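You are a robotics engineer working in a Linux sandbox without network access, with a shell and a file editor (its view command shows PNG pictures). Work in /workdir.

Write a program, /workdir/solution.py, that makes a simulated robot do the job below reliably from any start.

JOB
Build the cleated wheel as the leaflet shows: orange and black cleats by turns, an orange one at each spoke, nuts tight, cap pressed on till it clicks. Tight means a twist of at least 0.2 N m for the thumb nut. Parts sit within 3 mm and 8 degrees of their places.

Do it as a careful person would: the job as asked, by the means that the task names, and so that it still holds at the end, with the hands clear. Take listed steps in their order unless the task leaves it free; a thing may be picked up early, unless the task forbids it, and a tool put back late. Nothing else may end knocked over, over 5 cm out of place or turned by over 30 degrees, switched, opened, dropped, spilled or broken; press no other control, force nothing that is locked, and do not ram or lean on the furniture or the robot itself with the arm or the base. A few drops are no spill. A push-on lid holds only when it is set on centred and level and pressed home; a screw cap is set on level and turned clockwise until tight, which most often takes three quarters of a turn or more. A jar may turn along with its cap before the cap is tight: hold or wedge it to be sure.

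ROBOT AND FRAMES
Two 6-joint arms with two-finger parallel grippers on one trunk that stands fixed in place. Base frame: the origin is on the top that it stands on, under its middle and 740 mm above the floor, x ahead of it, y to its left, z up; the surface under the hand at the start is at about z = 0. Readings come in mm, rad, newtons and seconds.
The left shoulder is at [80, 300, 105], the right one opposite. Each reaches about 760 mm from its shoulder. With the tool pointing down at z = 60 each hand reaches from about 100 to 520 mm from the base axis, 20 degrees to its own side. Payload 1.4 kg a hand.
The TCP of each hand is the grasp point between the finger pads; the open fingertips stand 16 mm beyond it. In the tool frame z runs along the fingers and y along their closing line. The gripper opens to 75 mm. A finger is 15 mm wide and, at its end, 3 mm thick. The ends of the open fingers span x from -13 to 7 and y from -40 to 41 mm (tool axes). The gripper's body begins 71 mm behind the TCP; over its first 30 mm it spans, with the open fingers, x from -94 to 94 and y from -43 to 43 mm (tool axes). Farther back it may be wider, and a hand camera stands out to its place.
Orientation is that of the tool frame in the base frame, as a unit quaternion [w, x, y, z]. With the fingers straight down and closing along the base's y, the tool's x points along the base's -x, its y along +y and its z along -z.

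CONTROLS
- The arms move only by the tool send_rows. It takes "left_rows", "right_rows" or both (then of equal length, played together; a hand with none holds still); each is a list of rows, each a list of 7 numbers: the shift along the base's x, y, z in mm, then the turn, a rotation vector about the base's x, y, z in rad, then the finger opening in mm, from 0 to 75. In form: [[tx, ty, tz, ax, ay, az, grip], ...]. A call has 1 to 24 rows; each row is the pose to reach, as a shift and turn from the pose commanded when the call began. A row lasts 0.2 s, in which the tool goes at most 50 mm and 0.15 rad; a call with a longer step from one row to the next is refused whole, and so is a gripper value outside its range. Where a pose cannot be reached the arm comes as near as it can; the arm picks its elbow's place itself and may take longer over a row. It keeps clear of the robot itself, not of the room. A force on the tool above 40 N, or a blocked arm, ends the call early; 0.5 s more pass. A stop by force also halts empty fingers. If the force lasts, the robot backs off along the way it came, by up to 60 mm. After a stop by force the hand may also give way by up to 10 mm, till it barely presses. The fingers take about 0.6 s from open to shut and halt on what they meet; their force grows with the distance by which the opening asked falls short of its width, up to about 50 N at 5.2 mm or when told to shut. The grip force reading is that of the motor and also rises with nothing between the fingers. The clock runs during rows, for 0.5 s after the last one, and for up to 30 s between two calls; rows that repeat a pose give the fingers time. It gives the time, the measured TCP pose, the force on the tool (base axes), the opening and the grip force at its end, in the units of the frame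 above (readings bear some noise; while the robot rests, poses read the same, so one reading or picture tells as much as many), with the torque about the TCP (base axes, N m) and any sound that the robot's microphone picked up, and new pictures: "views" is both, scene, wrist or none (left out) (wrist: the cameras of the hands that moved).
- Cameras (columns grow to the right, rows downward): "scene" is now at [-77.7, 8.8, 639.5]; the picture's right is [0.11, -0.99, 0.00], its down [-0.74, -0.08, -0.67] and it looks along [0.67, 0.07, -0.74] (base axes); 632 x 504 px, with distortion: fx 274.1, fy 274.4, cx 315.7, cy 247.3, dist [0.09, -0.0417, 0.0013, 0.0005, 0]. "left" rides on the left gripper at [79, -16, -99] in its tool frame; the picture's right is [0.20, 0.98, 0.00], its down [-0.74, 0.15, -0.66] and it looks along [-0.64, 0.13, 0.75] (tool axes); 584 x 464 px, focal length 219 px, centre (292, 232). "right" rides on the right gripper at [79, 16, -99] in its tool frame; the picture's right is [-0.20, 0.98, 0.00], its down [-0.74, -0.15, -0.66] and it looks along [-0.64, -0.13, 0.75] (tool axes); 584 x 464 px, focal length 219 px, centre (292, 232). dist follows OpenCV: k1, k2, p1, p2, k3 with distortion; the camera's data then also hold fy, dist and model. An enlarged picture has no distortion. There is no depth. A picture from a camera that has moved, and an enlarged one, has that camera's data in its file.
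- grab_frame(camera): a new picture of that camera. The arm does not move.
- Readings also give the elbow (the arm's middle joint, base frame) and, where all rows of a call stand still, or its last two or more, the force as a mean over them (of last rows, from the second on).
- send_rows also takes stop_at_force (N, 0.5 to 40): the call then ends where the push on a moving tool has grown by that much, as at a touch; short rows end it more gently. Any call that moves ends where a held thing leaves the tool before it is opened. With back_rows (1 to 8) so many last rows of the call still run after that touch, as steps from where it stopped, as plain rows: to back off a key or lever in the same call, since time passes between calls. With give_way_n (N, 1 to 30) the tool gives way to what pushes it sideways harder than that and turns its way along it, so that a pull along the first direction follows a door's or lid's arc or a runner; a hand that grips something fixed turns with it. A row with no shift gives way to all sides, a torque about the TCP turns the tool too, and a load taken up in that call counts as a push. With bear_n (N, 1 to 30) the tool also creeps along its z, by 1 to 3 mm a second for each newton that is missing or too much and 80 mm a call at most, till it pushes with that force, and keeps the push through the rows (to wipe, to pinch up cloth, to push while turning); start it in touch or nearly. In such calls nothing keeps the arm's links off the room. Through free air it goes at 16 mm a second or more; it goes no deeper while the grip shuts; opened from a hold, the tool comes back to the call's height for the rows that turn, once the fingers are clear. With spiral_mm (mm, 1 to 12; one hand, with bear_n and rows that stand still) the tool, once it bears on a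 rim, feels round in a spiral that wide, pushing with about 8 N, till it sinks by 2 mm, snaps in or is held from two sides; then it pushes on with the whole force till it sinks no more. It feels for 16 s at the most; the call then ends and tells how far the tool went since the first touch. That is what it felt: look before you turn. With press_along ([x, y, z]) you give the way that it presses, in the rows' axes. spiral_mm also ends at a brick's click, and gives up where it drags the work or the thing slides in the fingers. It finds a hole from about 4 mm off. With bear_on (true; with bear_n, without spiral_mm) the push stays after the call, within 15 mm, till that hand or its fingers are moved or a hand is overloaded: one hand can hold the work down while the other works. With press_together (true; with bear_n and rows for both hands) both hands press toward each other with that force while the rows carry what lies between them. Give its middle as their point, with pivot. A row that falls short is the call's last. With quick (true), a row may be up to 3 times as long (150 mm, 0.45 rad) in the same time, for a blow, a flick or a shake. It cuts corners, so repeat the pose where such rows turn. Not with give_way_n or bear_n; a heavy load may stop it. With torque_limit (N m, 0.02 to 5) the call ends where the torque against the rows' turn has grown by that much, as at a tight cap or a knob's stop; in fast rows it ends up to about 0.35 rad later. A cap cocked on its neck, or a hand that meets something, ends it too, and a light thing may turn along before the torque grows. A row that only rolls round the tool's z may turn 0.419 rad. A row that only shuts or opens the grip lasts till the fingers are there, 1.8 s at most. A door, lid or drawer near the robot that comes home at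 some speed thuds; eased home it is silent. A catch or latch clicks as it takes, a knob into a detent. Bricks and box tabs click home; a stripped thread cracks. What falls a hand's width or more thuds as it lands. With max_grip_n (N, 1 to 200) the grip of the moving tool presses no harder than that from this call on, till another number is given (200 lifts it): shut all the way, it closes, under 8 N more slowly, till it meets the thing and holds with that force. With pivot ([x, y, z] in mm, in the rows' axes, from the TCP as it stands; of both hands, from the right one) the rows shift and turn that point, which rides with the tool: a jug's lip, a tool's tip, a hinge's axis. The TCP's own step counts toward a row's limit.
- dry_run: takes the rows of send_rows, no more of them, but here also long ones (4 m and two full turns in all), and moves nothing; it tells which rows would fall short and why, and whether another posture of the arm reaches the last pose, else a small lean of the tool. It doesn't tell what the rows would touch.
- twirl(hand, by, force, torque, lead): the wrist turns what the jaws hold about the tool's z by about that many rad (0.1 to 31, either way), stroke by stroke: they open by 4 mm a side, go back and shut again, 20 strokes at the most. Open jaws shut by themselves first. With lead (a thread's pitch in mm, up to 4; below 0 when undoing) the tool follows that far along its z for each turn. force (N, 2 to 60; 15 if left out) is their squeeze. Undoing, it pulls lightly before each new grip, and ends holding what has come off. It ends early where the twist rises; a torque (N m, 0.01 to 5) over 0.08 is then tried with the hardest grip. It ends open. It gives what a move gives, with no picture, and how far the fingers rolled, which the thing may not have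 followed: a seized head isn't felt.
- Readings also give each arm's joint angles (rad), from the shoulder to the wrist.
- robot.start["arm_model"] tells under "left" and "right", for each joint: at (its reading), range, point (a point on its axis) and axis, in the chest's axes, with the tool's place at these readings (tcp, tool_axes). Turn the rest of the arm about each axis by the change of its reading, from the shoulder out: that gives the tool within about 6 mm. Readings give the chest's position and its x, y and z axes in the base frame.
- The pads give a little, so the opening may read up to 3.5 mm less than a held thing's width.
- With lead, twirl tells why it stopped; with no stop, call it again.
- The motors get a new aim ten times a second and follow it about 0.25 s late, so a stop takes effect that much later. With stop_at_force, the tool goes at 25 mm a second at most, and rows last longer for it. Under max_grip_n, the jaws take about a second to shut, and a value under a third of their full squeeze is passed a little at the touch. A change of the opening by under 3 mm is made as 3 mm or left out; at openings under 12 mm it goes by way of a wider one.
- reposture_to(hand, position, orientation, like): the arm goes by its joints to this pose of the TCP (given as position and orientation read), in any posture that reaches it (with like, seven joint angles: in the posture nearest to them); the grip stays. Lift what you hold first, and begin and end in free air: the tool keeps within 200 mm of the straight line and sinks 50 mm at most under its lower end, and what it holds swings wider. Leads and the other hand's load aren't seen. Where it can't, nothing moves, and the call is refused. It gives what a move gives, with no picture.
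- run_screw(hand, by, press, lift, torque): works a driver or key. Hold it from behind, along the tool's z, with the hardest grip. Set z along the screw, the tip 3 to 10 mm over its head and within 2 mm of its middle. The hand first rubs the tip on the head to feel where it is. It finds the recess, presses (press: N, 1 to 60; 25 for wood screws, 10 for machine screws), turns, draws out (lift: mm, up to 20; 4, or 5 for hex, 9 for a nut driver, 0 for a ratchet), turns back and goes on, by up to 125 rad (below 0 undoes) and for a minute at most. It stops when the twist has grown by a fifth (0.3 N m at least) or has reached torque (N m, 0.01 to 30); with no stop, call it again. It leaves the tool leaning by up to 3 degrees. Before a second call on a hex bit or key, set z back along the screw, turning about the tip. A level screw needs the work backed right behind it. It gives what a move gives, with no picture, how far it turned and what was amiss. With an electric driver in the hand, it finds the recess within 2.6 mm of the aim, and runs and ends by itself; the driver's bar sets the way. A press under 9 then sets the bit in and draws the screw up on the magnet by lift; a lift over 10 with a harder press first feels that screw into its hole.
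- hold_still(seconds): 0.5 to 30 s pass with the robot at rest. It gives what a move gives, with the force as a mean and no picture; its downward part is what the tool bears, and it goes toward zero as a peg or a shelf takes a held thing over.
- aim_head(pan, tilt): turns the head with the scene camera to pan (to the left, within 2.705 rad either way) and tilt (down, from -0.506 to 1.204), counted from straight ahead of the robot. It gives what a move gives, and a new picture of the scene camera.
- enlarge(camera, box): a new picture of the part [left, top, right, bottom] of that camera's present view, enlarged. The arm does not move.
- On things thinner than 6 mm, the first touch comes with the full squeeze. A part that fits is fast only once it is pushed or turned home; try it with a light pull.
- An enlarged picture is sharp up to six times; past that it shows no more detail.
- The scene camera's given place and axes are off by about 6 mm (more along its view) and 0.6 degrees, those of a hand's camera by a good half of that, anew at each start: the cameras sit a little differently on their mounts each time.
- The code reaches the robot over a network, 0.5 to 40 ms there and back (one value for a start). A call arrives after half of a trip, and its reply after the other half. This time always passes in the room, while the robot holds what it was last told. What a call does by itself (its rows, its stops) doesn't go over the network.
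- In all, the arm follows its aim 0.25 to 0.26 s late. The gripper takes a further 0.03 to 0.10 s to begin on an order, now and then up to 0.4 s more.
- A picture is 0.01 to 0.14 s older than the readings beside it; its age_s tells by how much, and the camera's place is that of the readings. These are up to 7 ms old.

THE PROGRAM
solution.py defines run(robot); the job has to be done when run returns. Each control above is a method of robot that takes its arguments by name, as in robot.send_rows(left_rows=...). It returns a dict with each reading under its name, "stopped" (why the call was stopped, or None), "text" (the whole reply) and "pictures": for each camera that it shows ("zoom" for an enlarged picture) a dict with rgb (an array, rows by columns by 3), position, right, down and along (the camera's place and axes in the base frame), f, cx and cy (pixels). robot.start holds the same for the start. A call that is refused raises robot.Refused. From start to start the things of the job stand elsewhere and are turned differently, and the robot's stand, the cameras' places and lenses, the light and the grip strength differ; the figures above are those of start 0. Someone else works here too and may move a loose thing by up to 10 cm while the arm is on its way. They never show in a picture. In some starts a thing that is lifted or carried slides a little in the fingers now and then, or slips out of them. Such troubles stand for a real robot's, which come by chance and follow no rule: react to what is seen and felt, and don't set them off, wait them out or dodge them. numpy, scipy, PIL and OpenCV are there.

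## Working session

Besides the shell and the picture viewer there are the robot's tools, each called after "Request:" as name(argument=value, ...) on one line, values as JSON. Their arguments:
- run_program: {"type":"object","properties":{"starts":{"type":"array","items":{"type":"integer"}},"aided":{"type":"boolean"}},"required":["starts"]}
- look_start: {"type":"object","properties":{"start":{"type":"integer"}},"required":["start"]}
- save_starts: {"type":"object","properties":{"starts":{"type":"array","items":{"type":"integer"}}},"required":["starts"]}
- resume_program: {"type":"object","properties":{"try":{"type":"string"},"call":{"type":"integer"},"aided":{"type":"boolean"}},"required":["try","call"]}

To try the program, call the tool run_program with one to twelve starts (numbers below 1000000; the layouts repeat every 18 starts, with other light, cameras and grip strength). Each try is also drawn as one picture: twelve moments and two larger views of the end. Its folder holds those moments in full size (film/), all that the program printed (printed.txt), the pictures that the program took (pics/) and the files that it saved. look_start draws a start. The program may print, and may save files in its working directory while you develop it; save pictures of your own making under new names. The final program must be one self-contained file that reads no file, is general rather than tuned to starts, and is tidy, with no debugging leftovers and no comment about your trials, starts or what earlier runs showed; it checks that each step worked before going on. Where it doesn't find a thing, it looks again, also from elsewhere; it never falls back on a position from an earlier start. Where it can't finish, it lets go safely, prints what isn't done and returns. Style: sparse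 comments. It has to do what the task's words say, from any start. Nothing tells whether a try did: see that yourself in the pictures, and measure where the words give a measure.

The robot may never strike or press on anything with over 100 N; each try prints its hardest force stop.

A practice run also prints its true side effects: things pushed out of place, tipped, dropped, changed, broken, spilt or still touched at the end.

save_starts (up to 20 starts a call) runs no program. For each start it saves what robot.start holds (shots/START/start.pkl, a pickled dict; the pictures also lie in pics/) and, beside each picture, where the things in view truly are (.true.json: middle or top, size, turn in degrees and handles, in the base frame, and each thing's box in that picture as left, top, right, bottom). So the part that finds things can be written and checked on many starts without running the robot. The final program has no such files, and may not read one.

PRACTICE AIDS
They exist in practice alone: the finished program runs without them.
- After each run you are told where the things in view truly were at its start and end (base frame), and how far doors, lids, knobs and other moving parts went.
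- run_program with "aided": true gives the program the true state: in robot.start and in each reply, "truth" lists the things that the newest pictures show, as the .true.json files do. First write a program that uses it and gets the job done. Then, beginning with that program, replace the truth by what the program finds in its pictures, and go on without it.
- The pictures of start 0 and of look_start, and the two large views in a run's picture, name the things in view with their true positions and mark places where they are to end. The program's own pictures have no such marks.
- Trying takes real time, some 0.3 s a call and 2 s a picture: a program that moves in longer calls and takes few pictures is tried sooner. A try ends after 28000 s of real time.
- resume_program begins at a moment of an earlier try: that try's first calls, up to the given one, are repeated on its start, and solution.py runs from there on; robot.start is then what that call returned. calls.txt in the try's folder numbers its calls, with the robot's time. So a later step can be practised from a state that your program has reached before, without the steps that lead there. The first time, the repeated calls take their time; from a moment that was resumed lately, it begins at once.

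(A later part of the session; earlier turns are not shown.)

```bash
cd /workdir && cat p/5_arm.py p/6_scene.py
```

```text
# ---------------------------------------------------------------- the arms

LOW = np.array([-2.583, -1.536, 0.035, -1.536, 0.035, -2.059])
HIGH = np.array([3.019, 2.059, 3.054, 1.536, 3.107, 2.059])
STIFFNESS = np.array([80, 80, 80, 10, 10, 10]) * 1000.0
FRICTION = np.array([6.5, 9, 8.5, 6, 7, 6]) / 1000
BACKLASH = 0.0025
SLACK = [0.6] * 3 + [0.0025] * 3
TCP_FROM_WRIST = np.array([44, 0, 166.3])
FINGER_BALLS = np.array([(3.5, 1.5, 13.5, 2.5), (-3.5, 1.5, 13.5, 2.5), (3, 2.5, 2, 3), (-6, 2.5, 2, 3), (-15, 2.5, 2, 3),
                         (1, 4, -14, 4.5), (-13, 4, -14, 4.5), (-27, 4, -14, 4.5), (-2, 8, -33, 8), (-22, 8, -33, 8),
                         (-41, 8, -33, 8), (-6, 12, -55, 13), (-28, 12, -55, 13), (-50, 12, -55, 13)])
HAND_BALLS = np.vstack([lattice((-78, -45, -12), (-27, 0, 27), [-87], [17]),
                        [(-44, 0, -125, 38), (-44, 0, -170, 38), (20, 0, -125, 14), (45, 0, -118, 14), (84, 0, -106, 30)]])


class Arm:
    """An arm with soft joints. Its angles and poses are the true ones, as far as the belief knows them."""

    def __init__(self, robot, belief, name):
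        self.robot, self.belief, self.name = robot, belief, name
        self.sign = 1 if name == 'right' else -1
        self.base = np.array([60, -300 * self.sign, 105])
        self.offsets, self.slack = belief.add([0.02] * 6 + [0.0015]), belief.add(SLACK)
        self.reply, self.q, self.play = {}, None, 0.0
        self.read(robot.start)
        self.aim = self.chain(self.q)[-1]
        self.sag, self.opening, self.held = np.zeros(6), 75.0, None
        self.eye = Eye(robot, belief, name, [3.5] * 3 + [0.005] * 3, self)

    def chain(self, q):
        """The frames of the six joints, each turning about its own axis in axes(), and of the tool."""
        steps = [self.base, (20, 0, 0), (0, 0, 264), (245, 0, 60), (74, 0, 0), (0, 0, 0)]
        turns = np.moveaxis(q - np.array([0, 0, 1, 0, 1, 0]) * np.pi / 2, -1, 0)
        links = [shift(step) @ turn(axis, angle) for step, axis, angle in zip(steps, self.axes(), turns)]
        return list(itertools.accumulate(links + [turn(Y, np.pi / 2) @ shift(TCP_FROM_WRIST)], np.matmul))

    def axes(self):
        return [Z * self.sign, Y, Y, Y, -Z * self.sign, X * self.sign]

    def solve(self, T):
        """The joint angles for tool poses and the room left to the joints' ends, below zero where out of reach."""
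        R = T[..., :3, :3]
        x, y, z = np.moveaxis(T[..., :3, 3] - R @ TCP_FROM_WRIST - self.base, -1, 0)
        azimuth = np.arctan2(y, x)
        M = turn(Z, -azimuth) @ T @ turn(Y, -np.pi / 2)
        pitch = np.arctan2(-M[..., 2, 0], M[..., 0, 0])
        yaw, roll = np.arcsin(np.clip(M[..., 1, 0], -1, 1)), np.arctan2(-M[..., 1, 2], M[..., 1, 1])
        r, h = np.hypot(x, y) - 20 - 74 * np.cos(pitch), z + 74 * np.sin(pitch)
        upper, fore, span = 264, np.hypot(245, 60), np.clip(np.hypot(r, h), 20, 516)
        shoulder = np.arctan2(r, h) - np.arccos((upper ** 2 + span ** 2 - fore ** 2) / (2 * upper * span))
        bend = np.arccos((span ** 2 - upper ** 2 - fore ** 2) / (2 * upper * fore))
        elbow = bend + np.arctan2(60, 245)
        q = np.stack([azimuth * self.sign, shoulder, elbow, pitch - shoulder - elbow + np.pi / 2,
                      np.pi / 2 - yaw * self.sign, roll * self.sign], -1)
        as_read = q - self.belief.x[self.offsets][:6]
        return q, np.minimum(np.minimum(as_read - LOW, HIGH - as_read).min(-1), bend - 0.3)

    def leans(self, T, point=None):
        """A tool pose leaned outward about a point by more and more, which lets the arm reach higher and farther."""
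        point = T[:3, 3] if point is None else point
        return shift(point) @ turn(unit(np.cross(point - self.base, Z)), np.arange(0, 1.2, 0.03)) @ shift(-point) @ T

    def reach(self, T):
        q, room = self.solve(self.leans(T))
        if room.max() <= 0.012:
            raise Trouble(f'the {self.name} arm cannot reach')
        return q[np.argmax(room > 0.012)]

    def joints(self, x=None):
        offsets = (self.belief.x if x is None else x)[..., self.offsets]
        return self.q + offsets[..., :6] - np.eye(6)[0] * self.play * (BACKLASH + offsets[..., 6:])

    def at(self, x=None):
        x = self.belief.x if x is None else x
        return self.chain(self.joints(x))[-1] @ twist(x[..., self.slack])

    def balls(self, q, opening):
        """Centres and radii of balls that cover the fingers, the hand, the forearm and, last, the upper arm."""
        frames = self.chain(q)
        finger = FINGER_BALLS[:, :3] + np.multiply.outer(opening, Y / 2)[..., None, :]
        shoulder, elbow, wrist = (frames[k][..., None, :3, 3] for k in (1, 2, 3))
        share = np.linspace(0, 0.8, 5)[:, None]
        centres = [apply(frames[-1], P) for P in (finger, finger * (1, -1, 1), HAND_BALLS[:, :3])]
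        centres += [wrist + share * (elbow - wrist), elbow + share * (shoulder - elbow)]
        return np.concatenate(centres, -2), np.r_[FINGER_BALLS[:, 3], FINGER_BALLS[:, 3], HAND_BALLS[:, 3], [42] * 10]

    def fingers(self):
        gap = self.reading('opening') / 2
        return [pose(np.array([X, Z, side * Y]).T, side * gap * Y) for side in (1, -1)]

    def reading(self, name):
        return np.array(self.reply[f'{self.name}_{name}'], float)

    def read(self, reply):
        self.reply.update({key: value for key, value in reply.items() if key != 'pictures'})
        rounded = self.chain(np.delete(self.reading('joint angles'), 2))[-1]
        q = self.solve(pose(rounded[:3, :3], self.reading('position')))[0]
        if self.q is not None:
            self.play = np.clip(self.play + (q - self.q)[0] / BACKLASH, -1, 1)
            self.belief.fade(self.slack, 0.985 * np.exp(-norm(q - self.q)), SLACK)
        self.q = q

    def send(self, poses, **options):
        poses = list(poses)
        while poses:
            rows, last = [], self.aim
            while poses and len(rows) < 20:
                step = np.r_[(poses[0] - last)[:3, 3], rotvec(poses[0][:3, :3] @ last[:3, :3].T)]
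                pieces = max(1, np.ceil(max(norm(step[:3]) / 48, norm(step[3:]) / (0.4 if options.get('quick') else 0.125))))
                last = pose(rot(step[3:] / pieces) @ last[:3, :3], last[:3, 3] + step[:3] / pieces)
                poses = poses[1:] if pieces == 1 else poses
                rows.append([*(last - self.aim)[:3, 3], *rotvec(last[:3, :3] @ self.aim[:3, :3].T), self.opening])
            reply = self.robot.send_rows(**{f'{self.name}_rows': np.array(rows).tolist()}, **options)
            self.read(reply)
            self.aim = last
            if reply['stopped'] or 'out of reach' in reply['text']:
                self.resume()
                raise Trouble(f"the {self.name} arm stopped: {reply['stopped'] or 'out of reach'}")

    def yielding(self, q, force, moment=(0, 0, 0)):
        """How far the joints give under a force and moment on the TCP."""
        frames = self.chain(q)
        return np.array([(F[:3, :3] @ axis) @ (np.cross((frames[-1] - F)[:3, 3], force) + 1000 * np.array(moment))
                         for F, axis in zip(frames, self.axes())]) / STIFFNESS

    def droop(self, q, push=0):
        return self.sag + self.yielding(q, Z * ((self.held.shape.weight if self.held else 0) - push))

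    def resume(self):
        """Works out the commanded pose from the motors' torque after the robot has changed it."""
        self.aim = self.chain(self.q - self.yielding(self.q, self.reading('contact_force'), self.reading('moment')))[-1]

    def follow(self, waypoints, speed=200, push=None, rate=0.55):
        """Moves through joint waypoints, leading each joint by its friction. push is a downward force, in touch."""
        start = self.joints()
        q = dense([start, *waypoints], 12)
        T = self.chain(q)[-1]
        steps = untwist(inv(T[:-1]) @ T[1:])
        rows = np.r_[0, np.cumsum(5 * np.maximum(norm(steps[:, :3], axis=1) / speed, norm(steps[:, 3:], axis=1) / rate) + 1e-9)]
        n = np.arange(int(rows[-1]) + 3)
        pace = np.cumsum(np.minimum(np.minimum(n, n[::-1]) + 1, 3))
        q = np.array([np.interp(pace / pace[-1] * rows[-1], rows, joint) for joint in q.T]).T
        way = np.clip(np.diff(q, axis=0, prepend=[start]) / 1e-4, -1, 1)
        self.send(self.chain(q - self.belief.x[self.offsets][:6] + self.droop(q[-1], push or 0) + FRICTION * way)[-1], quick=rate > 0.6)
        if push is None:
            self.sag = np.clip(self.sag + 0.12 * np.clip(q[-1] - self.joints(), -0.02, 0.02), -0.06, 0.06)

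    def glide(self, T, speed=80, push=None):
        """Moves the tool to a pose in a straight line."""
        here = self.at()
        way = untwist(inv(here) @ T)
        shares = np.linspace(0, 1, int(norm(way[:3]) / 10) + 2)[1:]
        unslack = inv(twist(self.belief.x[self.slack]))
        self.follow([self.reach(here @ twist(share * way) @ unslack) for share in shares], speed, push)

    def creep(self, T, point, tolerance):
        """Edges the tool toward a pose till a point of it is within the tolerance sideways.

        Every command lands a little off, so each joint is led up to its breakaway in small steps.
        """
        unslack = inv(twist(self.belief.x[self.slack]))
        lead = np.zeros(6)
        for _ in range(8):
            here = self.at()
            gap = (apply(T, point) - apply(here, point))[0]
            if norm(gap[:2]) < tolerance and abs(gap[2]) < 2.5:
                break
            step = self.solve(shift(gap * (1, 1, abs(gap[2]) > 2)) @ here @ unslack)[0] - self.joints()
            way = np.sign(step) * (abs(step) > tolerance / 600)
            lead = np.where(lead * way > 0, lead + 0.15 * way, 0.45 * way)
            before = self.q
            self.send([self.chain(self.q + self.droop(self.q) + 0.6 * step + lead * FRICTION)[-1]])
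            self.note('creep', gap.round(2), lead, ((self.q - before) * 1000).round(1))

    def bear(self, q, force):
        """Pushes straight down on what the tool touches at the joint readings q."""
        goal = self.chain(q + self.sag - self.yielding(q, force * Z))[-1]
        self.send(self.aim @ twist(np.outer(np.linspace(0.2, 1, 5), untwist(inv(self.aim) @ goal))))

    def grip(self, opening, force=200):
        self.opening = float(np.clip(opening, 0, 75))
        self.send([self.aim] * 3, max_grip_n=force)


def dense(waypoints, n):
    legs = [np.linspace(a, b, n, endpoint=False) for a, b in zip(waypoints, waypoints[1:])]
    return np.vstack([*legs, waypoints[-1]])
# ---------------------------------------------------------------- finding and measuring

SPOTTED = [5, 5, 0.4, 0.002, 0.002, 0.08]
AT_REST = [0, 0, 0.4, 0.002, 0.002, 0]
PICTURE_NOISE = np.diag(np.square([0.1] * 3 + [0.001] * 3))


class Scene:
    """The arms, the cameras and everything on the table."""

    def __init__(self, robot):
        self.robot, self.belief = robot, Belief()
        self.arms = [Arm(robot, self.belief, name) for name in ('left', 'right')]
        self.head = Eye(robot, self.belief, 'scene', [5, 5, 10] + [0.01] * 3)
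        shapes = [LEAFLET, STAND, DRUM, RACK, PLATE, BEARING, CAP] + [NUT] * 3 + [ORANGE] * 6 + [BLACK] * 6
        self.parts = [Part(self.belief, shape) for shape in shapes]
        self.leaflet, self.stand, self.drum, self.rack, self.plate, self.bearing, self.cap = self.parts[:7]
        self.nuts, self.cleats = self.parts[7:10], self.parts[10:]
        for cleat, (x, y) in zip(self.cleats, POCKETS):
            cleat.put(shift((x - cleat.shape.middle[0], y, 4)), [1.5, 0.7, 0.3, 0.003, 0.003, 0.02], self.rack)
        for arm in self.arms:
            self.measure_fingers(arm, arm.eye.first)
        self.table, self.table_half = self.find_table(self.head.first)

    def find_table(self, view):
        seen = overhead(view, self.head.at(), view.mask('table'), 0) > 0.5
        seen = cv2.morphologyEx(seen.astype('u1'), cv2.MORPH_OPEN, np.ones((5, 5), 'u1')) > 0
        centre, size, angle = cv2.minAreaRect(GRID[seen][:, :2].astype('f4'))
        return shift((*centre, 0)) @ turn(Z, np.radians(angle)), np.array(size) / 2

    def measure_fingers(self, arm, view):
        edges = np.vstack([np.c_[apply(T, FINGER.edges[:, :3]), FINGER.edges[:, 3:6] @ T[:3, :3].T, FINGER.edges[:, 6]]
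                           for T in arm.fingers()])
        tool = lambda x: inv(arm.eye.at(x)) @ arm.at(x)
        T, S = self.belief.spread(tool)
        fits = [view.fit(edges, T, x, inv(S), (5, 4, 3, 2, 1, 0.5)) for x in [np.zeros(6), *self.guesses(view, edges, T, S)]]
        x, info, _ = max(fits, key=lambda fit: fit[2].mean())
        self.absorb(tool, T, x, info, inv(S))

    def absorb(self, function, T, x, info, prior, scale_error=0.0):
        noise = inv(info + 1e-3 * prior)
        depth = np.r_[inv(T)[:3, 3] * scale_error, 0, 0, 0]
        self.belief.update(function, T @ twist(x), noise + PICTURE_NOISE + np.outer(depth, depth), noise @ prior @ x)

    def in_sight(self, view, eye, P, skip=None):
        """Which of the points are in the picture with nothing in front of them."""
        camera = eye.at()
        seen = view.shows(apply(inv(camera), P))
        blockers = [(part.shape, part.at()) for part in self.parts if part.found and part is not skip]
        for arm in self.arms:
            blockers += [(FINGER, arm.at() @ T) for T in arm.fingers()]
            centres, radii = arm.balls(arm.joints(), arm.reading('opening'))
            big = (radii > 13) & (norm(centres - camera[:3, 3], axis=1) > 80)
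            ray, centres = P - camera[:3, 3], centres[big] - camera[:3, 3]
            share = np.clip(ray @ centres.T / (ray * ray).sum(1)[:, None], 0, 1)
            seen &= (norm(share[..., None] * ray[:, None] - centres, axis=2) > radii[big]).all(1)
        for shape, T in blockers:
            seen[seen] = ~shape.hides(apply(inv(T), P[seen]), (inv(T) @ camera)[:3, 3])
        return seen

    @staticmethod
    def guesses(view, edges, T, S, count=3):
        """Searches the poses T @ twist(x) that the covariance S allows, from coarse to fine."""
        P = apply(T @ twist(1e-5 * np.eye(7, 6, -1)), edges[:, :3])
        uv = view.pixel(P)
        J = ((uv[1:] - uv[0]) * normals(P[0], edges[:, 3:6] @ T[:3, :3].T)).sum(2) / 1e-5
        M = J @ J.T / len(edges)
        sway = np.sqrt(abs(np.linalg.eigvals(M @ S)))
        blur = next((b for b in (2, 4, 8) if np.prod(np.maximum(1, 2.5 * sway / b)) < 800), 16)
        n = int(np.clip(3 * np.prod(np.maximum(1, 2.5 * sway / blur)), 200, 5000))
        x = RANDOM.multivariate_normal(np.zeros(6), S, n) * RANDOM.uniform(0.3, 1.1, (n, 1))
        while True:
            score = view.rate(edges, T @ twist(x), blur) - 0.004 * (x @ inv(S) * x).sum(1)
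            best = []
            for _ in range(count):
                best.append(x[score.argmax()])
                score[((x - best[-1]) @ M * (x - best[-1])).sum(1) < 2 * blur ** 2] = -np.inf
            if blur <= 4:
                return best
            x = np.repeat(best, 150, 0) + RANDOM.multivariate_normal(np.zeros(6), inv(inv(S) + 3 * M / blur ** 2), 150 * count)
            blur //= 2

    def match(self, view, eye, part, loose=np.zeros(6)):
        """Fits a part near its believed pose. Gives the share of its edges that are seen, and the fit."""
        shape = part.shape
        T, S = self.belief.spread(part.seen_from(eye))
        S = 3 * S + np.diag(np.square(loose)) + 4 * PICTURE_NOISE
        edges = shape.samples(inv(T)[:3, 3])
        edges = edges[~shape.hides(edges[:, :3], inv(T)[:3, 3])]
        shown = self.in_sight(view, eye, apply(part.at(), edges[:, :3]), part)
        if shown.sum() < max(20, 0.12 * len(edges)):
            return 0.0, None
        edges, prior = edges[shown], inv(S)
        pixel = T[2, 3] / view.f
        fits = [view.fit(edges, T, x, prior, (4 * pixel, 2.5 * pixel)) for x in self.guesses(view, edges, T, S)]
        x = max(fits, key=lambda fit: fit[2].mean() - 0.004 * fit[0] @ prior @ fit[0])[0]
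        x, info, support = view.fit(edges, T, x, prior, (max(1.5 * pixel, 0.4), max(pixel, 0.3), max(pixel, 0.25)))
        colour, z, points = shape.colours[0]
        P = apply(part.at() @ twist(x), np.c_[points, np.full(len(points), z)])
        P = P[self.in_sight(view, eye, P, part)]
        u, v = np.round(view.pixel(apply(inv(eye.at()), P))).astype(int).T
        wrong = shape.reach < 50 and len(P) > 2 and view.mask(colour)[v, u].mean() < 0.3
        return support.mean() * (0.3 if wrong else 1), (T, x, info, prior)

    def measure(self, view, eye, part, loose=None, enough=0.36):
        """Updates the belief from a part in a picture. loose is how far it may have been moved unnoticed."""
        support, fit = self.match(view, eye, part)
        if loose is not None:
            moved_support, moved_fit = self.match(view, eye, part, loose)
            if moved_support > max(support + 0.06, enough):
                part.blur(loose)
                support, fit = moved_support, moved_fit
        if support > enough:
            self.absorb(part.seen_from(eye), *fit, 0.002 if part.shape.reach > 50 else 0.015)
        return support > enough

    def frame(self, eye, part, margin=8):
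        T, S = self.belief.spread(part.seen_from(eye))
        radius = norm(part.shape.corners() - part.shape.middle, axis=1).max()
        return eye.zoom(part.middle(), 0.9 * radius + margin + 2 * np.sqrt(S.diagonal()[:3].max()))

    def look(self, eye, part, loose=None):
        return self.measure(self.frame(eye, part, 8 if loose is None else 8 + 2 * loose[0]), eye, part, loose)

    def open_view(self, view, eye, wanted):
        """The pixels that show the table or what is sought, not the robot or the other things."""
        to_camera = inv(eye.at())
        pixels = np.stack(np.meshgrid(*map(np.arange, view.size)), -1)
        camera = inv(self.table) @ eye.at()
        rays = np.dstack([(pixels - view.centre) / view.f, np.ones(pixels.shape[:2])]) @ camera[:3, :3].T
        hits = camera[:2, 3] + rays[..., :2] * (camera[2, 3] - 20) / np.maximum(-rays[..., 2:], 1e-3)
        mask = ((abs(hits) < self.table_half).all(2) | (wanted is self.leaflet)).astype('u1')
        for part in self.parts:
            P = apply(to_camera @ part.at(), part.shape.corners())
            if part.found and wanted not in (part, part.parent) and P[:, 2].min() > 10:
                cv2.fillConvexPoly(mask, cv2.convexHull(np.round(view.pixel(P)).astype('i4')), 0)
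        for arm in self.arms:
            centres, radii = arm.balls(arm.joints(), arm.reading('opening'))
            for P, r in zip(apply(to_camera, centres), radii):
                if P[2] > r + 20:
                    cv2.circle(mask, view.pixel(P).astype(int).tolist(), int(view.f * r / P[2]), 0, -1)
        return mask > 0

    def find(self, part, eye, view):
        """Looks for a part anywhere in a picture by its colours and confirms it by its edges."""
        shape = part.shape
        for score, T in spots(view, eye.at(), shape, self.open_view(view, eye, part), 2):
            if score < 0.2:
                break
            if shape is LEAFLET:
                part.put(T, SPOTTED)
                part.found = True
                return True
            sigma = np.multiply(SPOTTED, [2, 2, 1, 1, 1, shape.period > 0])
            part.put(T, sigma)
            close = self.frame(eye, part, 15)
            supports = []
            yaws = {STAND: angles(4), DRUM: angles(24)[:8]}.get(shape, [0])
            for yaw in yaws:
                part.put(T @ turn(Z, yaw), sigma)
                supports.append(self.match(close, eye, part)[0])
            part.put(T @ turn(Z, yaws[np.argmax(supports)]), sigma)
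            if self.measure(close, eye, part):
                for found in [part] + [cleat for cleat in self.cleats if cleat.parent is part]:
                    found.found = True
                return True
        return False
```

```bash
cd /workdir && cat p/7_paths.py p/8_job.py
```

```text
# ---------------------------------------------------------------- getting about

MARGIN = 25.0


class Workspace(Scene):
    """Moves the arms without touching anything."""

    def solids(self, arm, skip=None):
        placed = [(MOUNT, np.eye(4))] + [(part.shape, part.at()) for part in self.parts
                                        if part.found and part not in (skip, arm.held)]
        solids = [(at @ T, size) for shape, at in placed for T, size in shape.solids]
        floor = SPINDLE_TOP if not self.stand.found else 30 if skip is None else 0
        solids.append((up(floor - 1000), (9000, 9000, 1000, 0)))
        robot = inv(self.table)[:3, 3]
        for way in (X, -X, Y, -Y):
            edge = abs(way[:2]) @ self.table_half
            if edge - robot @ way > 300:
                solids.append((self.table @ shift(way * (edge + 2000)), (2000, 2000, 2000, 0)))
        if skip is None:
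            other = self.arms[arm is self.arms[0]]
            centres, radii = other.balls(other.joints(), other.opening)
            solids += [(shift(centre), (0, 0, r, r)) for centre, r in zip(centres, radii) if r > 20]
            solids.append((other.at() @ shift((-44, 0, -45)), (50, 50, 61, 0)))
        return inv(np.array([T for T, _ in solids])), np.array([size for _, size in solids])

    def clearance(self, arm, q, opening, solids, load=np.zeros((0, 3))):
        """How far the fingers with their load, and the rest of the arm, are from the nearest solid, per posture."""
        centres, radii = arm.balls(q, opening)
        upper_arm, fingers = centres[:, -4:], len(load) + 2 * len(FINGER_BALLS)
        centres = np.concatenate([apply(arm.chain(q)[-1], load), centres[:, :-4]], 1).astype('f4')
        radii = np.r_[np.zeros(len(load)), radii[:-4]]
        gaps = norm(centres[:, :, None] - upper_arm[:, None], axis=3).min(2) - 38
        gaps[:, -4:] = 1000
        points, gaps = centres.reshape(-1, 3), gaps.ravel()
        for back, (x, y, z, r) in zip(*solids):
            P = abs(points @ back[:3, :3].T.astype('f4') + back[:3, 3].astype('f4')).T
            a, b, c = P[0] - x, P[1] - y, P[2] - z
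            near = np.flatnonzero((c < 70) & (a < r + 70) & (b < r + 70))
            gaps[near] = np.minimum(gaps[near], outside(outside(a[near], b[near]) - r, c[near]))
        gaps = gaps.reshape(len(q), -1) - radii
        return gaps[:, :fingers].min(1), gaps[:, fingers:].min(1)

    def travel(self, arm, goal):
        start, solids = arm.joints(), self.solids(arm)
        load = apply(arm.held.seen_from(arm)(), arm.held.shape.corners()) if arm.held else np.zeros((0, 3))
        opening = max(arm.opening, arm.reading('opening'))

        def drawn_back(q, rise, pull):
            T = arm.chain(q)[-1]
            return arm.reach(shift(rise * Z + pull * unit((arm.base - T[:3, 3]) * (1, 1, 0))) @ T)

        def judge(vias):
            q = dense([start, *vias, goal], 24)
            gap = np.minimum(*self.clearance(arm, q, opening, solids, load))
            steps = norm(np.diff(q, axis=0) * (300, 300, 300, 150, 150, 80), axis=1)
            far = np.r_[0, np.cumsum(steps)]
            need = np.minimum(MARGIN, np.minimum(gap[0] + 0.2 * far, gap[-1] + 0.2 * (far[-1] - far)) - 3)
            lack = np.maximum(need - gap, 0).max()
            return far[-1] + 100 * lack, lack, gap.min() > min(gap[0], gap[-1], 8) - 4, vias

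        best = judge([])
        tries = [(rise, pull, rise, pull) for rise, pull in lattice((0, 30, 70, 120), (0, 70, 150))]
        for n, (a, b, c, d) in enumerate([*tries, *RANDOM.uniform(-20, 250, (150, 4))]):
            if best[1] < 1 and (n == 0 or n >= len(tries)) or best[1] < 10 and best[2] and n > 50:
                break
            try:
                first, last = drawn_back(start, a, b), drawn_back(goal, c, d)
            except Trouble:
                continue
            choices = ([first], [last], [first, last]) if n < len(tries) else ([first, last],)
            best = min(best, *map(judge, choices), key=lambda route: route[0])
        if not best[2]:
            raise Trouble(f'no clear way for the {arm.name} arm')
        arm.follow([*best[3], goal])

    def park(self, arm, azimuth=0.0):
        """Folds the arm up over its base, facing as near to the azimuth (outward is positive) as there is room."""
        q = np.array([(-azimuth - a, -0.35, 1.45, 1.45, np.pi / 2, 0) for a in np.arange(-1.2, 1.21, 0.1)])
        gap = np.minimum(*self.clearance(arm, q, 75, self.solids(arm)))
        goal = q[np.argmax(np.minimum(gap, MARGIN + 3) - abs(q[:, 0] + azimuth))]
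        if norm(goal - arm.joints()) > 0.15:
            self.travel(arm, goal)

    def vantage(self, arm, point, distance=130, roll=None):
        """A posture from which the hand's camera sees the point beyond the fingertips, or None."""
        poses = shift(point) @ turn(Z, angles(24)) @ turn(Y, np.pi) @ shift((-20, 0, -distance))
        q, room = arm.solve(np.array([arm.leans(T, point)[:30:3] for T in poses]))
        cost = abs(q[..., 5] - (arm.q[5] if roll is None else roll)) + 0.2 * np.arange(10)
        q, cost = q[room > 0.05], cost[room > 0.05]
        if len(q):
            cost[np.minimum(*self.clearance(arm, q, 75, self.solids(arm))) < MARGIN] = np.inf
        return q[cost.argmin()] if np.isfinite(cost).any() else None

    def search(self, parts):
        """Looks for parts with the head, then with the arms swung aside, then with the hands' cameras."""
        def sweep(eye):
            view = eye.whole()
            for part in parts:
                if not part.found:
                    self.find(part, eye, view)
            return all(part.found for part in parts)

        for hands in (False, True):
            for azimuth in (0, 1.0, -0.6):
                for arm in self.arms:
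                    self.park(arm, azimuth)
                if any(sweep(eye) for eye in ([arm.eye for arm in self.arms] if hands else [self.head])):
                    return
        raise Trouble('cannot find the ' + ', '.join(part.shape.name for part in parts if not part.found))

    def calibrate(self, arm):
        """Learns the arm's errors from views of the big things."""
        marks = [part for part in (self.stand, self.drum, self.plate, self.rack) if part.found]
        nearest = min(marks[:2], key=lambda part: norm(part.middle() - arm.base))
        seen = 0
        for part, roll in [(nearest, 0), (nearest, 1.3), (self.stand, -1.3)]:
            q = self.vantage(arm, part.middle(), 150, roll)
            if q is not None:
                self.travel(arm, q)
                seen += self.look(arm.eye, part) and self.look(arm.eye, part)
        self.park(arm)
        return seen

    def survey(self):
        self.find(self.leaflet, self.head, self.head.first)
        for arm in self.arms:
            self.park(arm)
        self.find(self.leaflet, self.head, self.head.whole())
        self.search(self.parts[:3])
        for arm in self.arms:
            self.calibrate(arm)
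        self.search(self.parts[3:10])


def outside(a, b):
    """The signed distance from a corner, given the distances beyond its two faces."""
    return np.hypot(np.maximum(a, 0), np.maximum(b, 0)) + np.minimum(np.maximum(a, b), 0)
# ---------------------------------------------------------------- the job

NUDGED = np.array([8, 8, 0, 0, 0, 0.1])
SLIPPED = np.array([2.5, 2.5, 2.5, 0.06, 0.06, 0.06])
GRIPPED = [0.7, 0.7, 0.4, 0.012, 0.012, 0.03]
SEATED = [0.4, 0.4, 0.3, 0.003, 0.003, 0.01]
FINGER_ROOM = 14


class Seat:
    """Where a part belongs on its holder, in all its equivalent turns.

    over, entry and release are heights above that place: to come in at, to first meet the holder at, to let go at.
    """

    def __init__(self, holder, T, turns, over, entry, release=0.0):
        self.holder, self.poses = holder, T @ turn(Z, angles(turns))
        self.over, self.entry, self.release = over, entry, release
        self.local = self.poses[0]

    def at(self, x=None):
        return self.holder.at(x) @ self.local


class Job(Workspace):
    def strain(self, arm, part, holds, poses, heights, allowed=True):
        """The cost of each hold on the part at each pose, raised by each of the heights; infinite where it won't do."""
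        q, room = arm.solve(up(heights)[:, None, None] @ poses[:, None] @ holds.poses)
        room = room.min(0)
        cost = np.full(room.shape, np.inf)
        i, k = np.nonzero((room > 0.03) & allowed)
        solids = self.solids(arm, part)
        for i, k in zip(*(np.array_split(index, len(index) // 500 + 1) for index in (i, k) if len(index))):
            fingers, hand = self.clearance(arm, q[0, i, k], holds.widths[k] + FINGER_ROOM, solids)
            strain = 0.04 / room[i, k] + 1 / np.maximum(fingers, 1) + 5 / np.maximum(hand, 5)
            cost[i, k] = np.where((fingers > 1) & (hand > 10), strain, np.inf)
        return cost

    def plan(self, part, seat):
        """The cheapest way to take the part straight to its seat: cost, arm, grip and turn."""
        plans, grips = [], part.shape.grips
        for arm in self.arms:
            cost = self.strain(arm, part, grips, part.at()[None], [0, 15]) + grips.costs
            cost = cost + self.strain(arm, part, grips, seat.holder.at() @ seat.poses, [seat.release, seat.over], np.isfinite(cost))
            i, k = np.unravel_index(cost.argmin(), cost.shape)
            plans.append((cost[i, k], arm, k, seat.poses[i]))
        return min(plans, key=lambda plan: plan[0])

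    def pick(self, arm, part, k):
        grip, width = part.shape.grips.poses[k], part.shape.grips.widths[k]
        self.park(self.arms[arm is self.arms[0]], 0.3)
        arm.opening = width + FINGER_ROOM
        self.travel(arm, arm.reach(up(50) @ part.at() @ grip))
        if part.parent is self.rack:
            self.look(arm.eye, self.rack, NUDGED)
        for height in (22, 0):
            if not self.look(arm.eye, part, NUDGED):
                raise Trouble(f'the {part.shape.name} is not where it was')
            arm.glide(up(height) @ part.at() @ grip)
        self.look(arm.eye, part)
        arm.creep(part.at() @ grip, 10 * Z, 1.5)
        arm.grip(0)
        if abs(arm.reading('opening') - width + 1.2) > 3.5:
            raise Trouble(f'missed the {part.shape.name}')
        part.attach(arm, GRIPPED)
        part.local = shift(-Y * (part.local @ grip)[1, 3]) @ part.local
        arm.held = part
        arm.glide(up(60) @ arm.at())
        self.look(arm.eye, part, SLIPPED)

    def carry(self, arm, T, speed=80, push=None):
        arm.glide(T @ inv(arm.held.seen_from(arm)()), speed, push)

    def look_at_wheel(self, eye):
        view = self.frame(eye, self.stand, 0)
        for part in (self.stand, self.drum, self.plate):
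            if part.seat or part is self.stand:
                self.measure(view, eye, part)

    def align(self, arm, part, seat, height, tolerance):
        for n in range(4):
            part.blur([0.2, 0.2, 0, 0.003, 0.003, 0.005])
            for eye in [arm.eye] + [self.head] * (part.shape.reach > 50):
                self.look_at_wheel(eye)
                self.look(eye, part)
            miss = untwist(part.seen_from(seat)())
            self.note('miss', miss * (1, 1, 1, 1000, 1000, 1000))
            if abs(miss[2] - height) < 3.5 and norm(miss[:2]) < 1.4 * tolerance:
                return
            held = part.seen_from(arm)()
            if norm(miss[:3] - height * Z) > 4 or norm(miss[3:]) > 0.025:
                self.carry(arm, seat.at() @ up(height), 40)
            arm.creep(seat.at() @ up(height) @ inv(held), held[:3, 3], tolerance)

    def insert(self, arm, part, seat):
        self.travel(arm, arm.reach(seat.at() @ up(seat.over + 10) @ inv(part.seen_from(arm)())))
        self.look(arm.eye, part, SLIPPED)
        self.align(arm, part, seat, seat.over, 3)
        for attempt in range(6):
            self.carry(arm, seat.at() @ up(seat.entry + 4.5), 40)
            self.align(arm, part, seat, seat.entry + 4.5, 0.5)
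            self.carry(arm, seat.at() @ up(seat.entry - 10), 20, push=0)
            miss = untwist(part.seen_from(seat)())
            self.note('PECK', miss * (1, 1, 1, 1000, 1000, 1000))
            if miss[2] < seat.entry - 5:
                break
        else:
            raise Trouble(f'the {part.shape.name} does not go in')
        self.carry(arm, seat.at() @ up(seat.release - 4), 30, push=0)
        self.note('DOWN', untwist(part.seen_from(seat)()) * (1, 1, 1, 1000, 1000, 1000))
        self.look(arm.eye, part, SLIPPED)
        arm.grip(arm.reading('opening') + 10)
        arm.held = None
        part.put(seat.local, SEATED, seat.holder)
        part.seat = seat

    def height(self, arm, part):
        self.look_at_wheel(arm.eye)
        for eye in (arm.eye, self.head):
            self.look(eye, part, np.array([0, 0, 10, 0, 0, 0]))
        self.note('SEATED', untwist(part.seen_from(part.seat)()) * (1, 1, 1, 1000, 1000, 1000))
        return part.seen_from(part.seat)()[2, 3]

    def stroke(self, arm, nut):
        """The postures on the nut along the longest clockwise stroke through the present one."""
        T = nut.at() @ turn(Z, -angles(72))
        q, room = arm.solve(T @ NUT.grips.poses[0] @ inv(twist(self.belief.x[arm.slack])))
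        fingers, hand = self.clearance(arm, q, 38, self.solids(arm, nut))
        good = (room > 0.025) & (fingers > 1) & (hand > 10)
        now = np.where(good, abs(q[:, 5] - arm.joints()[5]), np.inf).argmin()
        ahead, behind = np.roll(good, -now).argmin(), np.roll(good, -now)[::-1].argmin()
        return q[np.arange(now - behind, now + ahead) % 72], behind

    def tighten(self, arm, nut):
        nut.put(nut.seat.local @ up(nut.seat.release), SEATED, self.stand)
        down = False
        for _ in range(40):
            arm.grip(36)
            q, now = self.stroke(arm, nut)
            arm.follow(q[now::-1], rate=1.6)
            arm.grip(0, 200 if down else 30)
            if down:
                twists = []
                for posture in q[1:9]:
                    arm.follow([posture], push=0)
                    twists.append(arm.reading('moment')[2])
                self.note('TWISTS', twists)
                if np.mean(sorted(twists)[-3:]) > 0.27:
                    arm.grip(38)
                    return
            arm.follow(q[8 * down:], push=0, rate=1.6)
            down = arm.reading('moment')[2] > 0.12
            self.note('STROKE', len(q), arm.reading('moment'), nut.seen_from(nut.seat)()[2, 3])
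            nut.local = nut.local @ up(-np.clip(nut.seen_from(nut.seat)()[2, 3], 0, (len(q) - 1) / 72))
        raise Trouble('a thumb nut does not get tight')

    def press(self, arm, part, forces):
        pushes = part.shape.pushes
        k = (self.strain(arm, part, pushes, part.at()[None], [5, 15])[0] + pushes.costs).argmin()
        arm.grip(pushes.widths[k], 10)
        self.travel(arm, arm.reach(up(25) @ part.at() @ pushes.poses[k]))
        self.height(arm, part)
        arm.glide(up(6) @ part.at() @ pushes.poses[k], 40)
        arm.creep(up(6) @ part.at() @ pushes.poses[k], TIP * Z, 1)
        arm.glide(up(-5) @ part.at() @ pushes.poses[k], 20, push=0)
        for force in forces:
            arm.bear(arm.q, force)
            self.note('PRESS', force, arm.reading('contact_force'), (inv(part.seat.at()) @ arm.at() @ up(TIP))[:3, 3])
            if 'click' in arm.reply['text']:
                break
        arm.bear(arm.q, 0)
        arm.glide(up(30) @ arm.at())

    def install(self, part, seat):
        cost, arm, k, seat.local = self.plan(part, seat)
        self.note('PLAN', part.shape.name, cost, arm.name, k, np.degrees(np.arccos(-part.shape.grips.poses[k][2, 2])))
        if not np.isfinite(cost):
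            raise Trouble(f'no grip for the {part.shape.name}')
        self.pick(arm, part, k)
        self.insert(arm, part, seat)
        if part.shape is NUT:
            self.tighten(arm, part)
        arm.glide(up(50) @ arm.at())
        self.height(arm, part)
        self.note('CK', self)
        if part is self.cap:
            self.press(arm, part, (8, 14, 20, 26, 32))
            self.height(arm, part)

    def note(self, *words):
        pass
```

```bash
cd /workdir && cat tools/load.py tools/dbg.py tools/sub.py tools/ov.py tools/mont.py; cat solution.py; ls runs | tail -40
```

```text
import glob,sys,types,os
def load(upto='9'):
    m=types.ModuleType('sol'); sys.modules['sol']=m
    for f in sorted(glob.glob('/workdir/p/[0-9]*.py')):
        if os.path.basename(f)[0]<=upto: exec(compile(open(f).read(),f,'exec'),m.__dict__)
    return m
"""dev hooks: logging, overlays, checkpoints"""
import sys,time,pickle,os,traceback
sys.path.insert(0,'/workdir/tools')
from load import load
S=load()
import numpy as np,cv2
np.set_printoptions(precision=2,suppress=True,linewidth=200)
K=np.array([1,1,1,1e3,1e3,1e3])
class St: n=0; pic=0; truth=[]; t0=time.process_time(); last=None; rows=[]; m=[]
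def log(*a):
    with open('log.txt','a') as f: print(f'[{St.n}]',*a,file=f)
class Rob:
    def __init__(s,r): s.r=r; s.start=r.start; s.Refused=r.Refused
    def __getattr__(s,name):
        f=getattr(s.r,name)
        def call(**k):
            St.n+=1
            r=f(**k)
            if r.get('truth'): St.truth=r['truth']
            x=[l for l in r['text'].split('\n') if l and not l.startswith(('left_','right_','time_s','chest','head pan')) and 'joints allow' not in l and 'of its own' not in l]
            if x and name not in('enlarge','grab_frame'): log(name,x,r.get('stopped'))
            return r
        return call
def wrap(cls,name,after=None,before=None):
    f=getattr(cls,name)
    def g(s,*a,**k):
        if before: before(s,*a,**k)
        r=f(s,*a,**k)
        if after: after(s,r,*a,**k)
        return r
    setattr(cls,name,g)
def fit_after(v,r,edges,T,x,prior,w): St.last=(edges,T@S.twist(r[0]),r[2])
wrap(S.View,'fit',fit_after)
def overlay(view,tag):
    edges,T,sup=St.last
    im=view.rgb.clip(0,255).astype('u1').copy()
    for p,a in zip(view.pixel(S.apply(T,edges[:,:3])),sup):
        cv2.circle(im,tuple(int(v) for v in np.clip(np.round(p*16),-1e6,1e6)),16,(0,255,0) if a>.3 else (255,0,255),-1,cv2.LINE_AA,4)
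    os.makedirs('ov',exist_ok=True); St.pic+=1
    cv2.imwrite(f'ov/{St.pic:03d}.jpg',im[...,::-1],[1,88])
def xyz(T): return np.r_[T[:3,3],np.degrees(np.arctan2(T[1,0],T[0,0])),np.degrees(np.arccos(min(1,T[2,2])))].round(1)
def match_after(s,r,view,eye,part,loose=None):
    if r[1] is None: log('  match',eye.name,part.shape.name,'hidden'); return
    overlay(view,''); T,x,info,prior=r[1]
    St.m.append(dict(k=St.pic,n=St.n,eye=eye.name,name=part.shape.name,T=T,x=x,info=info,f=view.f,c=view.centre,given=view.given,gain=view.gain,cam=eye.at(),held=isinstance(part.parent,S.Arm),sup=r[0],q={a.name:(a.q,a.play) for a in s.arms},fingers=[a.at()@F for a in s.arms for F in a.fingers()]))
    log(f'  match#{St.pic}',eye.name,part.shape.name,'loose'*(loose is not None),f'sup {r[0]:.2f} n {len(St.last[0])} chi {x@prior@x:.1f}',(x*K).round(1))
wrap(S.Scene,'match',match_after)
def fing_after(s,r,arm,view): overlay(view,''); log(f'fingers#{St.pic}',arm.name,St.last[2].mean().round(2),s.belief.x[arm.eye.block]*K)
wrap(S.Scene,'measure_fingers',fing_after)
wrap(S.Scene,'find',lambda s,r,part,eye,view:log('find',part.shape.name,eye.name,r,xyz(part.at())))
def follow_before(s,w,*a,**k): St.q0=s.joints(); St.sag=s.sag.copy()
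def follow_after(s,r,w,speed=200,push=None,**k):
    free=push is None
    T=s.chain(np.array(w[-1]))[-1]; A=s.chain(s.joints())[-1]
    St.rows.append((St.n,s.name,St.q0,np.array(w),s.joints(),s.solve(s.aim)[0],s.q,St.sag,free,s.reading('contact_force'),s.reading('moment')))
    log('  move',s.name,len(w),T[:3,3].round(0),'err',(A-T)[:3,3].round(1),((s.joints()-w[-1])*1e3).round(0),'F',s.reading('contact_force'))
wrap(S.Arm,'follow',follow_after,follow_before)
SH={v.name:v for v in vars(S).values() if isinstance(v,S.Shape)}
def save(job,name):
    class P(pickle.Pickler):
        def persistent_id(s,o):
            if isinstance(o,S.Shape): return o.name
            if isinstance(o,Rob): return 'ROB'
    for e in [job.head]+[a.eye for a in job.arms]:
        v=e.first; v.rgb=v.tone=None; v.blurs={}; v.maps={}; v.masks={}
    os.makedirs('ck',exist_ok=True)
    with open(f'ck/{St.n}.pkl','wb') as f: P(f).dump((job,St.n))
    log('CHECKPOINT',name,St.n,f'cpu {time.process_time()-St.t0:.0f}')
def restore(path,rob):
    class U(pickle.Unpickler):
        def persistent_load(s,i): return rob if i=='ROB' else SH[i]
    job,St.n=U(open(path,'rb')).load(); return job
def guard(f):
    def run(robot):
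        try: f(Rob(robot))
        except Exception: log(traceback.format_exc()); print(traceback.format_exc()[-900:])
        pickle.dump(St.rows,open('rows.pkl','wb')); pickle.dump(St.m,open('m.pkl','wb')); log(f'cpu {time.process_time()-St.t0:.0f}')
    return run
S.Arm.note=S.Job.note=lambda s,*a:log(*a)
wrap(S.Arm,'grip',lambda s,r,*a,**k:log('  grip',s.name,a,s.reading('opening'),s.reading('grip_force')))
S.Job.note=lambda s,*a:save(s,'') if a[0]=='CK' else log(*a)
import glob
def sub(f,a,b,n=1):
    p=glob.glob(f'/workdir/p/{f}*.py')[0] if not str(f).startswith('/') else f
    s=open(p).read(); assert s.count(a)>=1,('missing',a[:60]); assert n==0 or s.count(a)==n,('count',s.count(a),a[:60])
    open(p,'w').write(s.replace(a,b))
def between(f,a,b,new):
    p=glob.glob(f'/workdir/p/{f}*.py')[0] if not str(f).startswith('/') else f
    s=open(p).read(); i=s.index(a); j=s.index(b,i+1) if b else len(s)
    open(p,'w').write(s[:i]+new+s[j:])
import sys,glob; sys.path.insert(0,'/workdir/tools')
from mont import mont
d=glob.glob(f'/workdir/runs/{sys.argv[1]}*')[0]
mont([f'{d}/ov/{int(k):03d}.jpg' for k in sys.argv[4:]],'/workdir/tmp/a.png',int(sys.argv[2]),float(sys.argv[3]))
import sys
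from PIL import Image, ImageDraw
def mont(files,out,cols=2,scale=1.0):
    ims=[Image.open(f).convert('RGB') for f in files]
    ims=[i.resize((int(i.width*scale),int(i.height*scale)),Image.LANCZOS) for i in ims]
    w=max(i.width for i in ims);h=max(i.height for i in ims)
    rows=(len(ims)+cols-1)//cols
    M=Image.new('RGB',(w*cols,h*rows))
    d=ImageDraw.Draw(M)
    for k,i in enumerate(ims):
        M.paste(i,((k%cols)*w,(k//cols)*h))
        d.text(((k%cols)*w+3,(k//cols)*h+3),'/'.join(files[k].split('/')[-3:]).replace('pics/',''),fill=(255,0,255))
    M.save(out)
if __name__=='__main__':
    mont(sys.argv[4:],sys.argv[1],int(sys.argv[2]),float(sys.argv[3]))
import sys; sys.path.insert(0,'/workdir/tools')
def run(robot):
    import dbg
    from dbg import S,log,np,K,cv2
    @dbg.guard
    def main(r):
        job=dbg.restore('/workdir/runs/026_start0/ck/1109.pkl',r)
        part=job.cap; arm=job.arms[0]; R=job.arms[1]
        def aimcam(a,p,dist,want):
            q=S.RANDOM.uniform(S.LOW+.1,S.HIGH-.1,(150000,6)); q[:,0]=S.RANDOM.uniform(-.5,1.5,len(q))
            C=a.chain(q)[-1]@a.eye.local; v=p-C[:,:3,3]; d=S.norm(v,axis=1)
            cost=abs(d-dist)/100+3*(1-(S.unit(v)*C[:,:3,2]).sum(1))+want(S.unit(v))
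            i=np.argsort(cost)[:400]; q=q[i]
            g=np.minimum(*job.clearance(a,q,75,job.solids(a)))
            q2,room=a.solve(a.chain(q)[-1])
            job.travel(a,q[(g>40)&(room>.1)&(S.norm(q2-q,axis=1)<.01)][0])
        def shot(e,p,rad,n): v=e.zoom(p,rad); cv2.imwrite(f'p{n}.jpg',v.rgb[...,::-1].clip(0,255).astype('u1'))
        job.park(arm)
        aimcam(R,part.middle(),220,lambda u:3*abs(u[:,2]+.05))
        shot(R.eye,part.middle(),20,1); qv=R.joints()
        job.park(R)
        job.press(arm, part, (20, 30))
        job.park(arm)
        job.travel(R,qv); shot(R.eye,part.middle(),20,2)
        job.park(R)
        p=S.apply(job.leaflet.at(),[(28,105,48)])[0]; n=job.leaflet.at()[:3,:3]@(0.87,0,-.5)
        aimcam(arm,p,250,lambda u:3*(1-u@n)); shot(arm.eye,p,45,3)
    main(robot)
002_start0
003_start0
004_start0
005_start0
006_start0
006_start18
006_start36
007_start0
007_start3
008_start0
009_start0
010_start0
011_start0
012_start0
013_start0
014_start0
015_start0
016_start0
017_start0
018_start0
019_start0
020_start0
021_start0
022_start0
023_start0
024_start0
025_start0
026_start0
027_start0
028_start0
029_start0
030_start0
```

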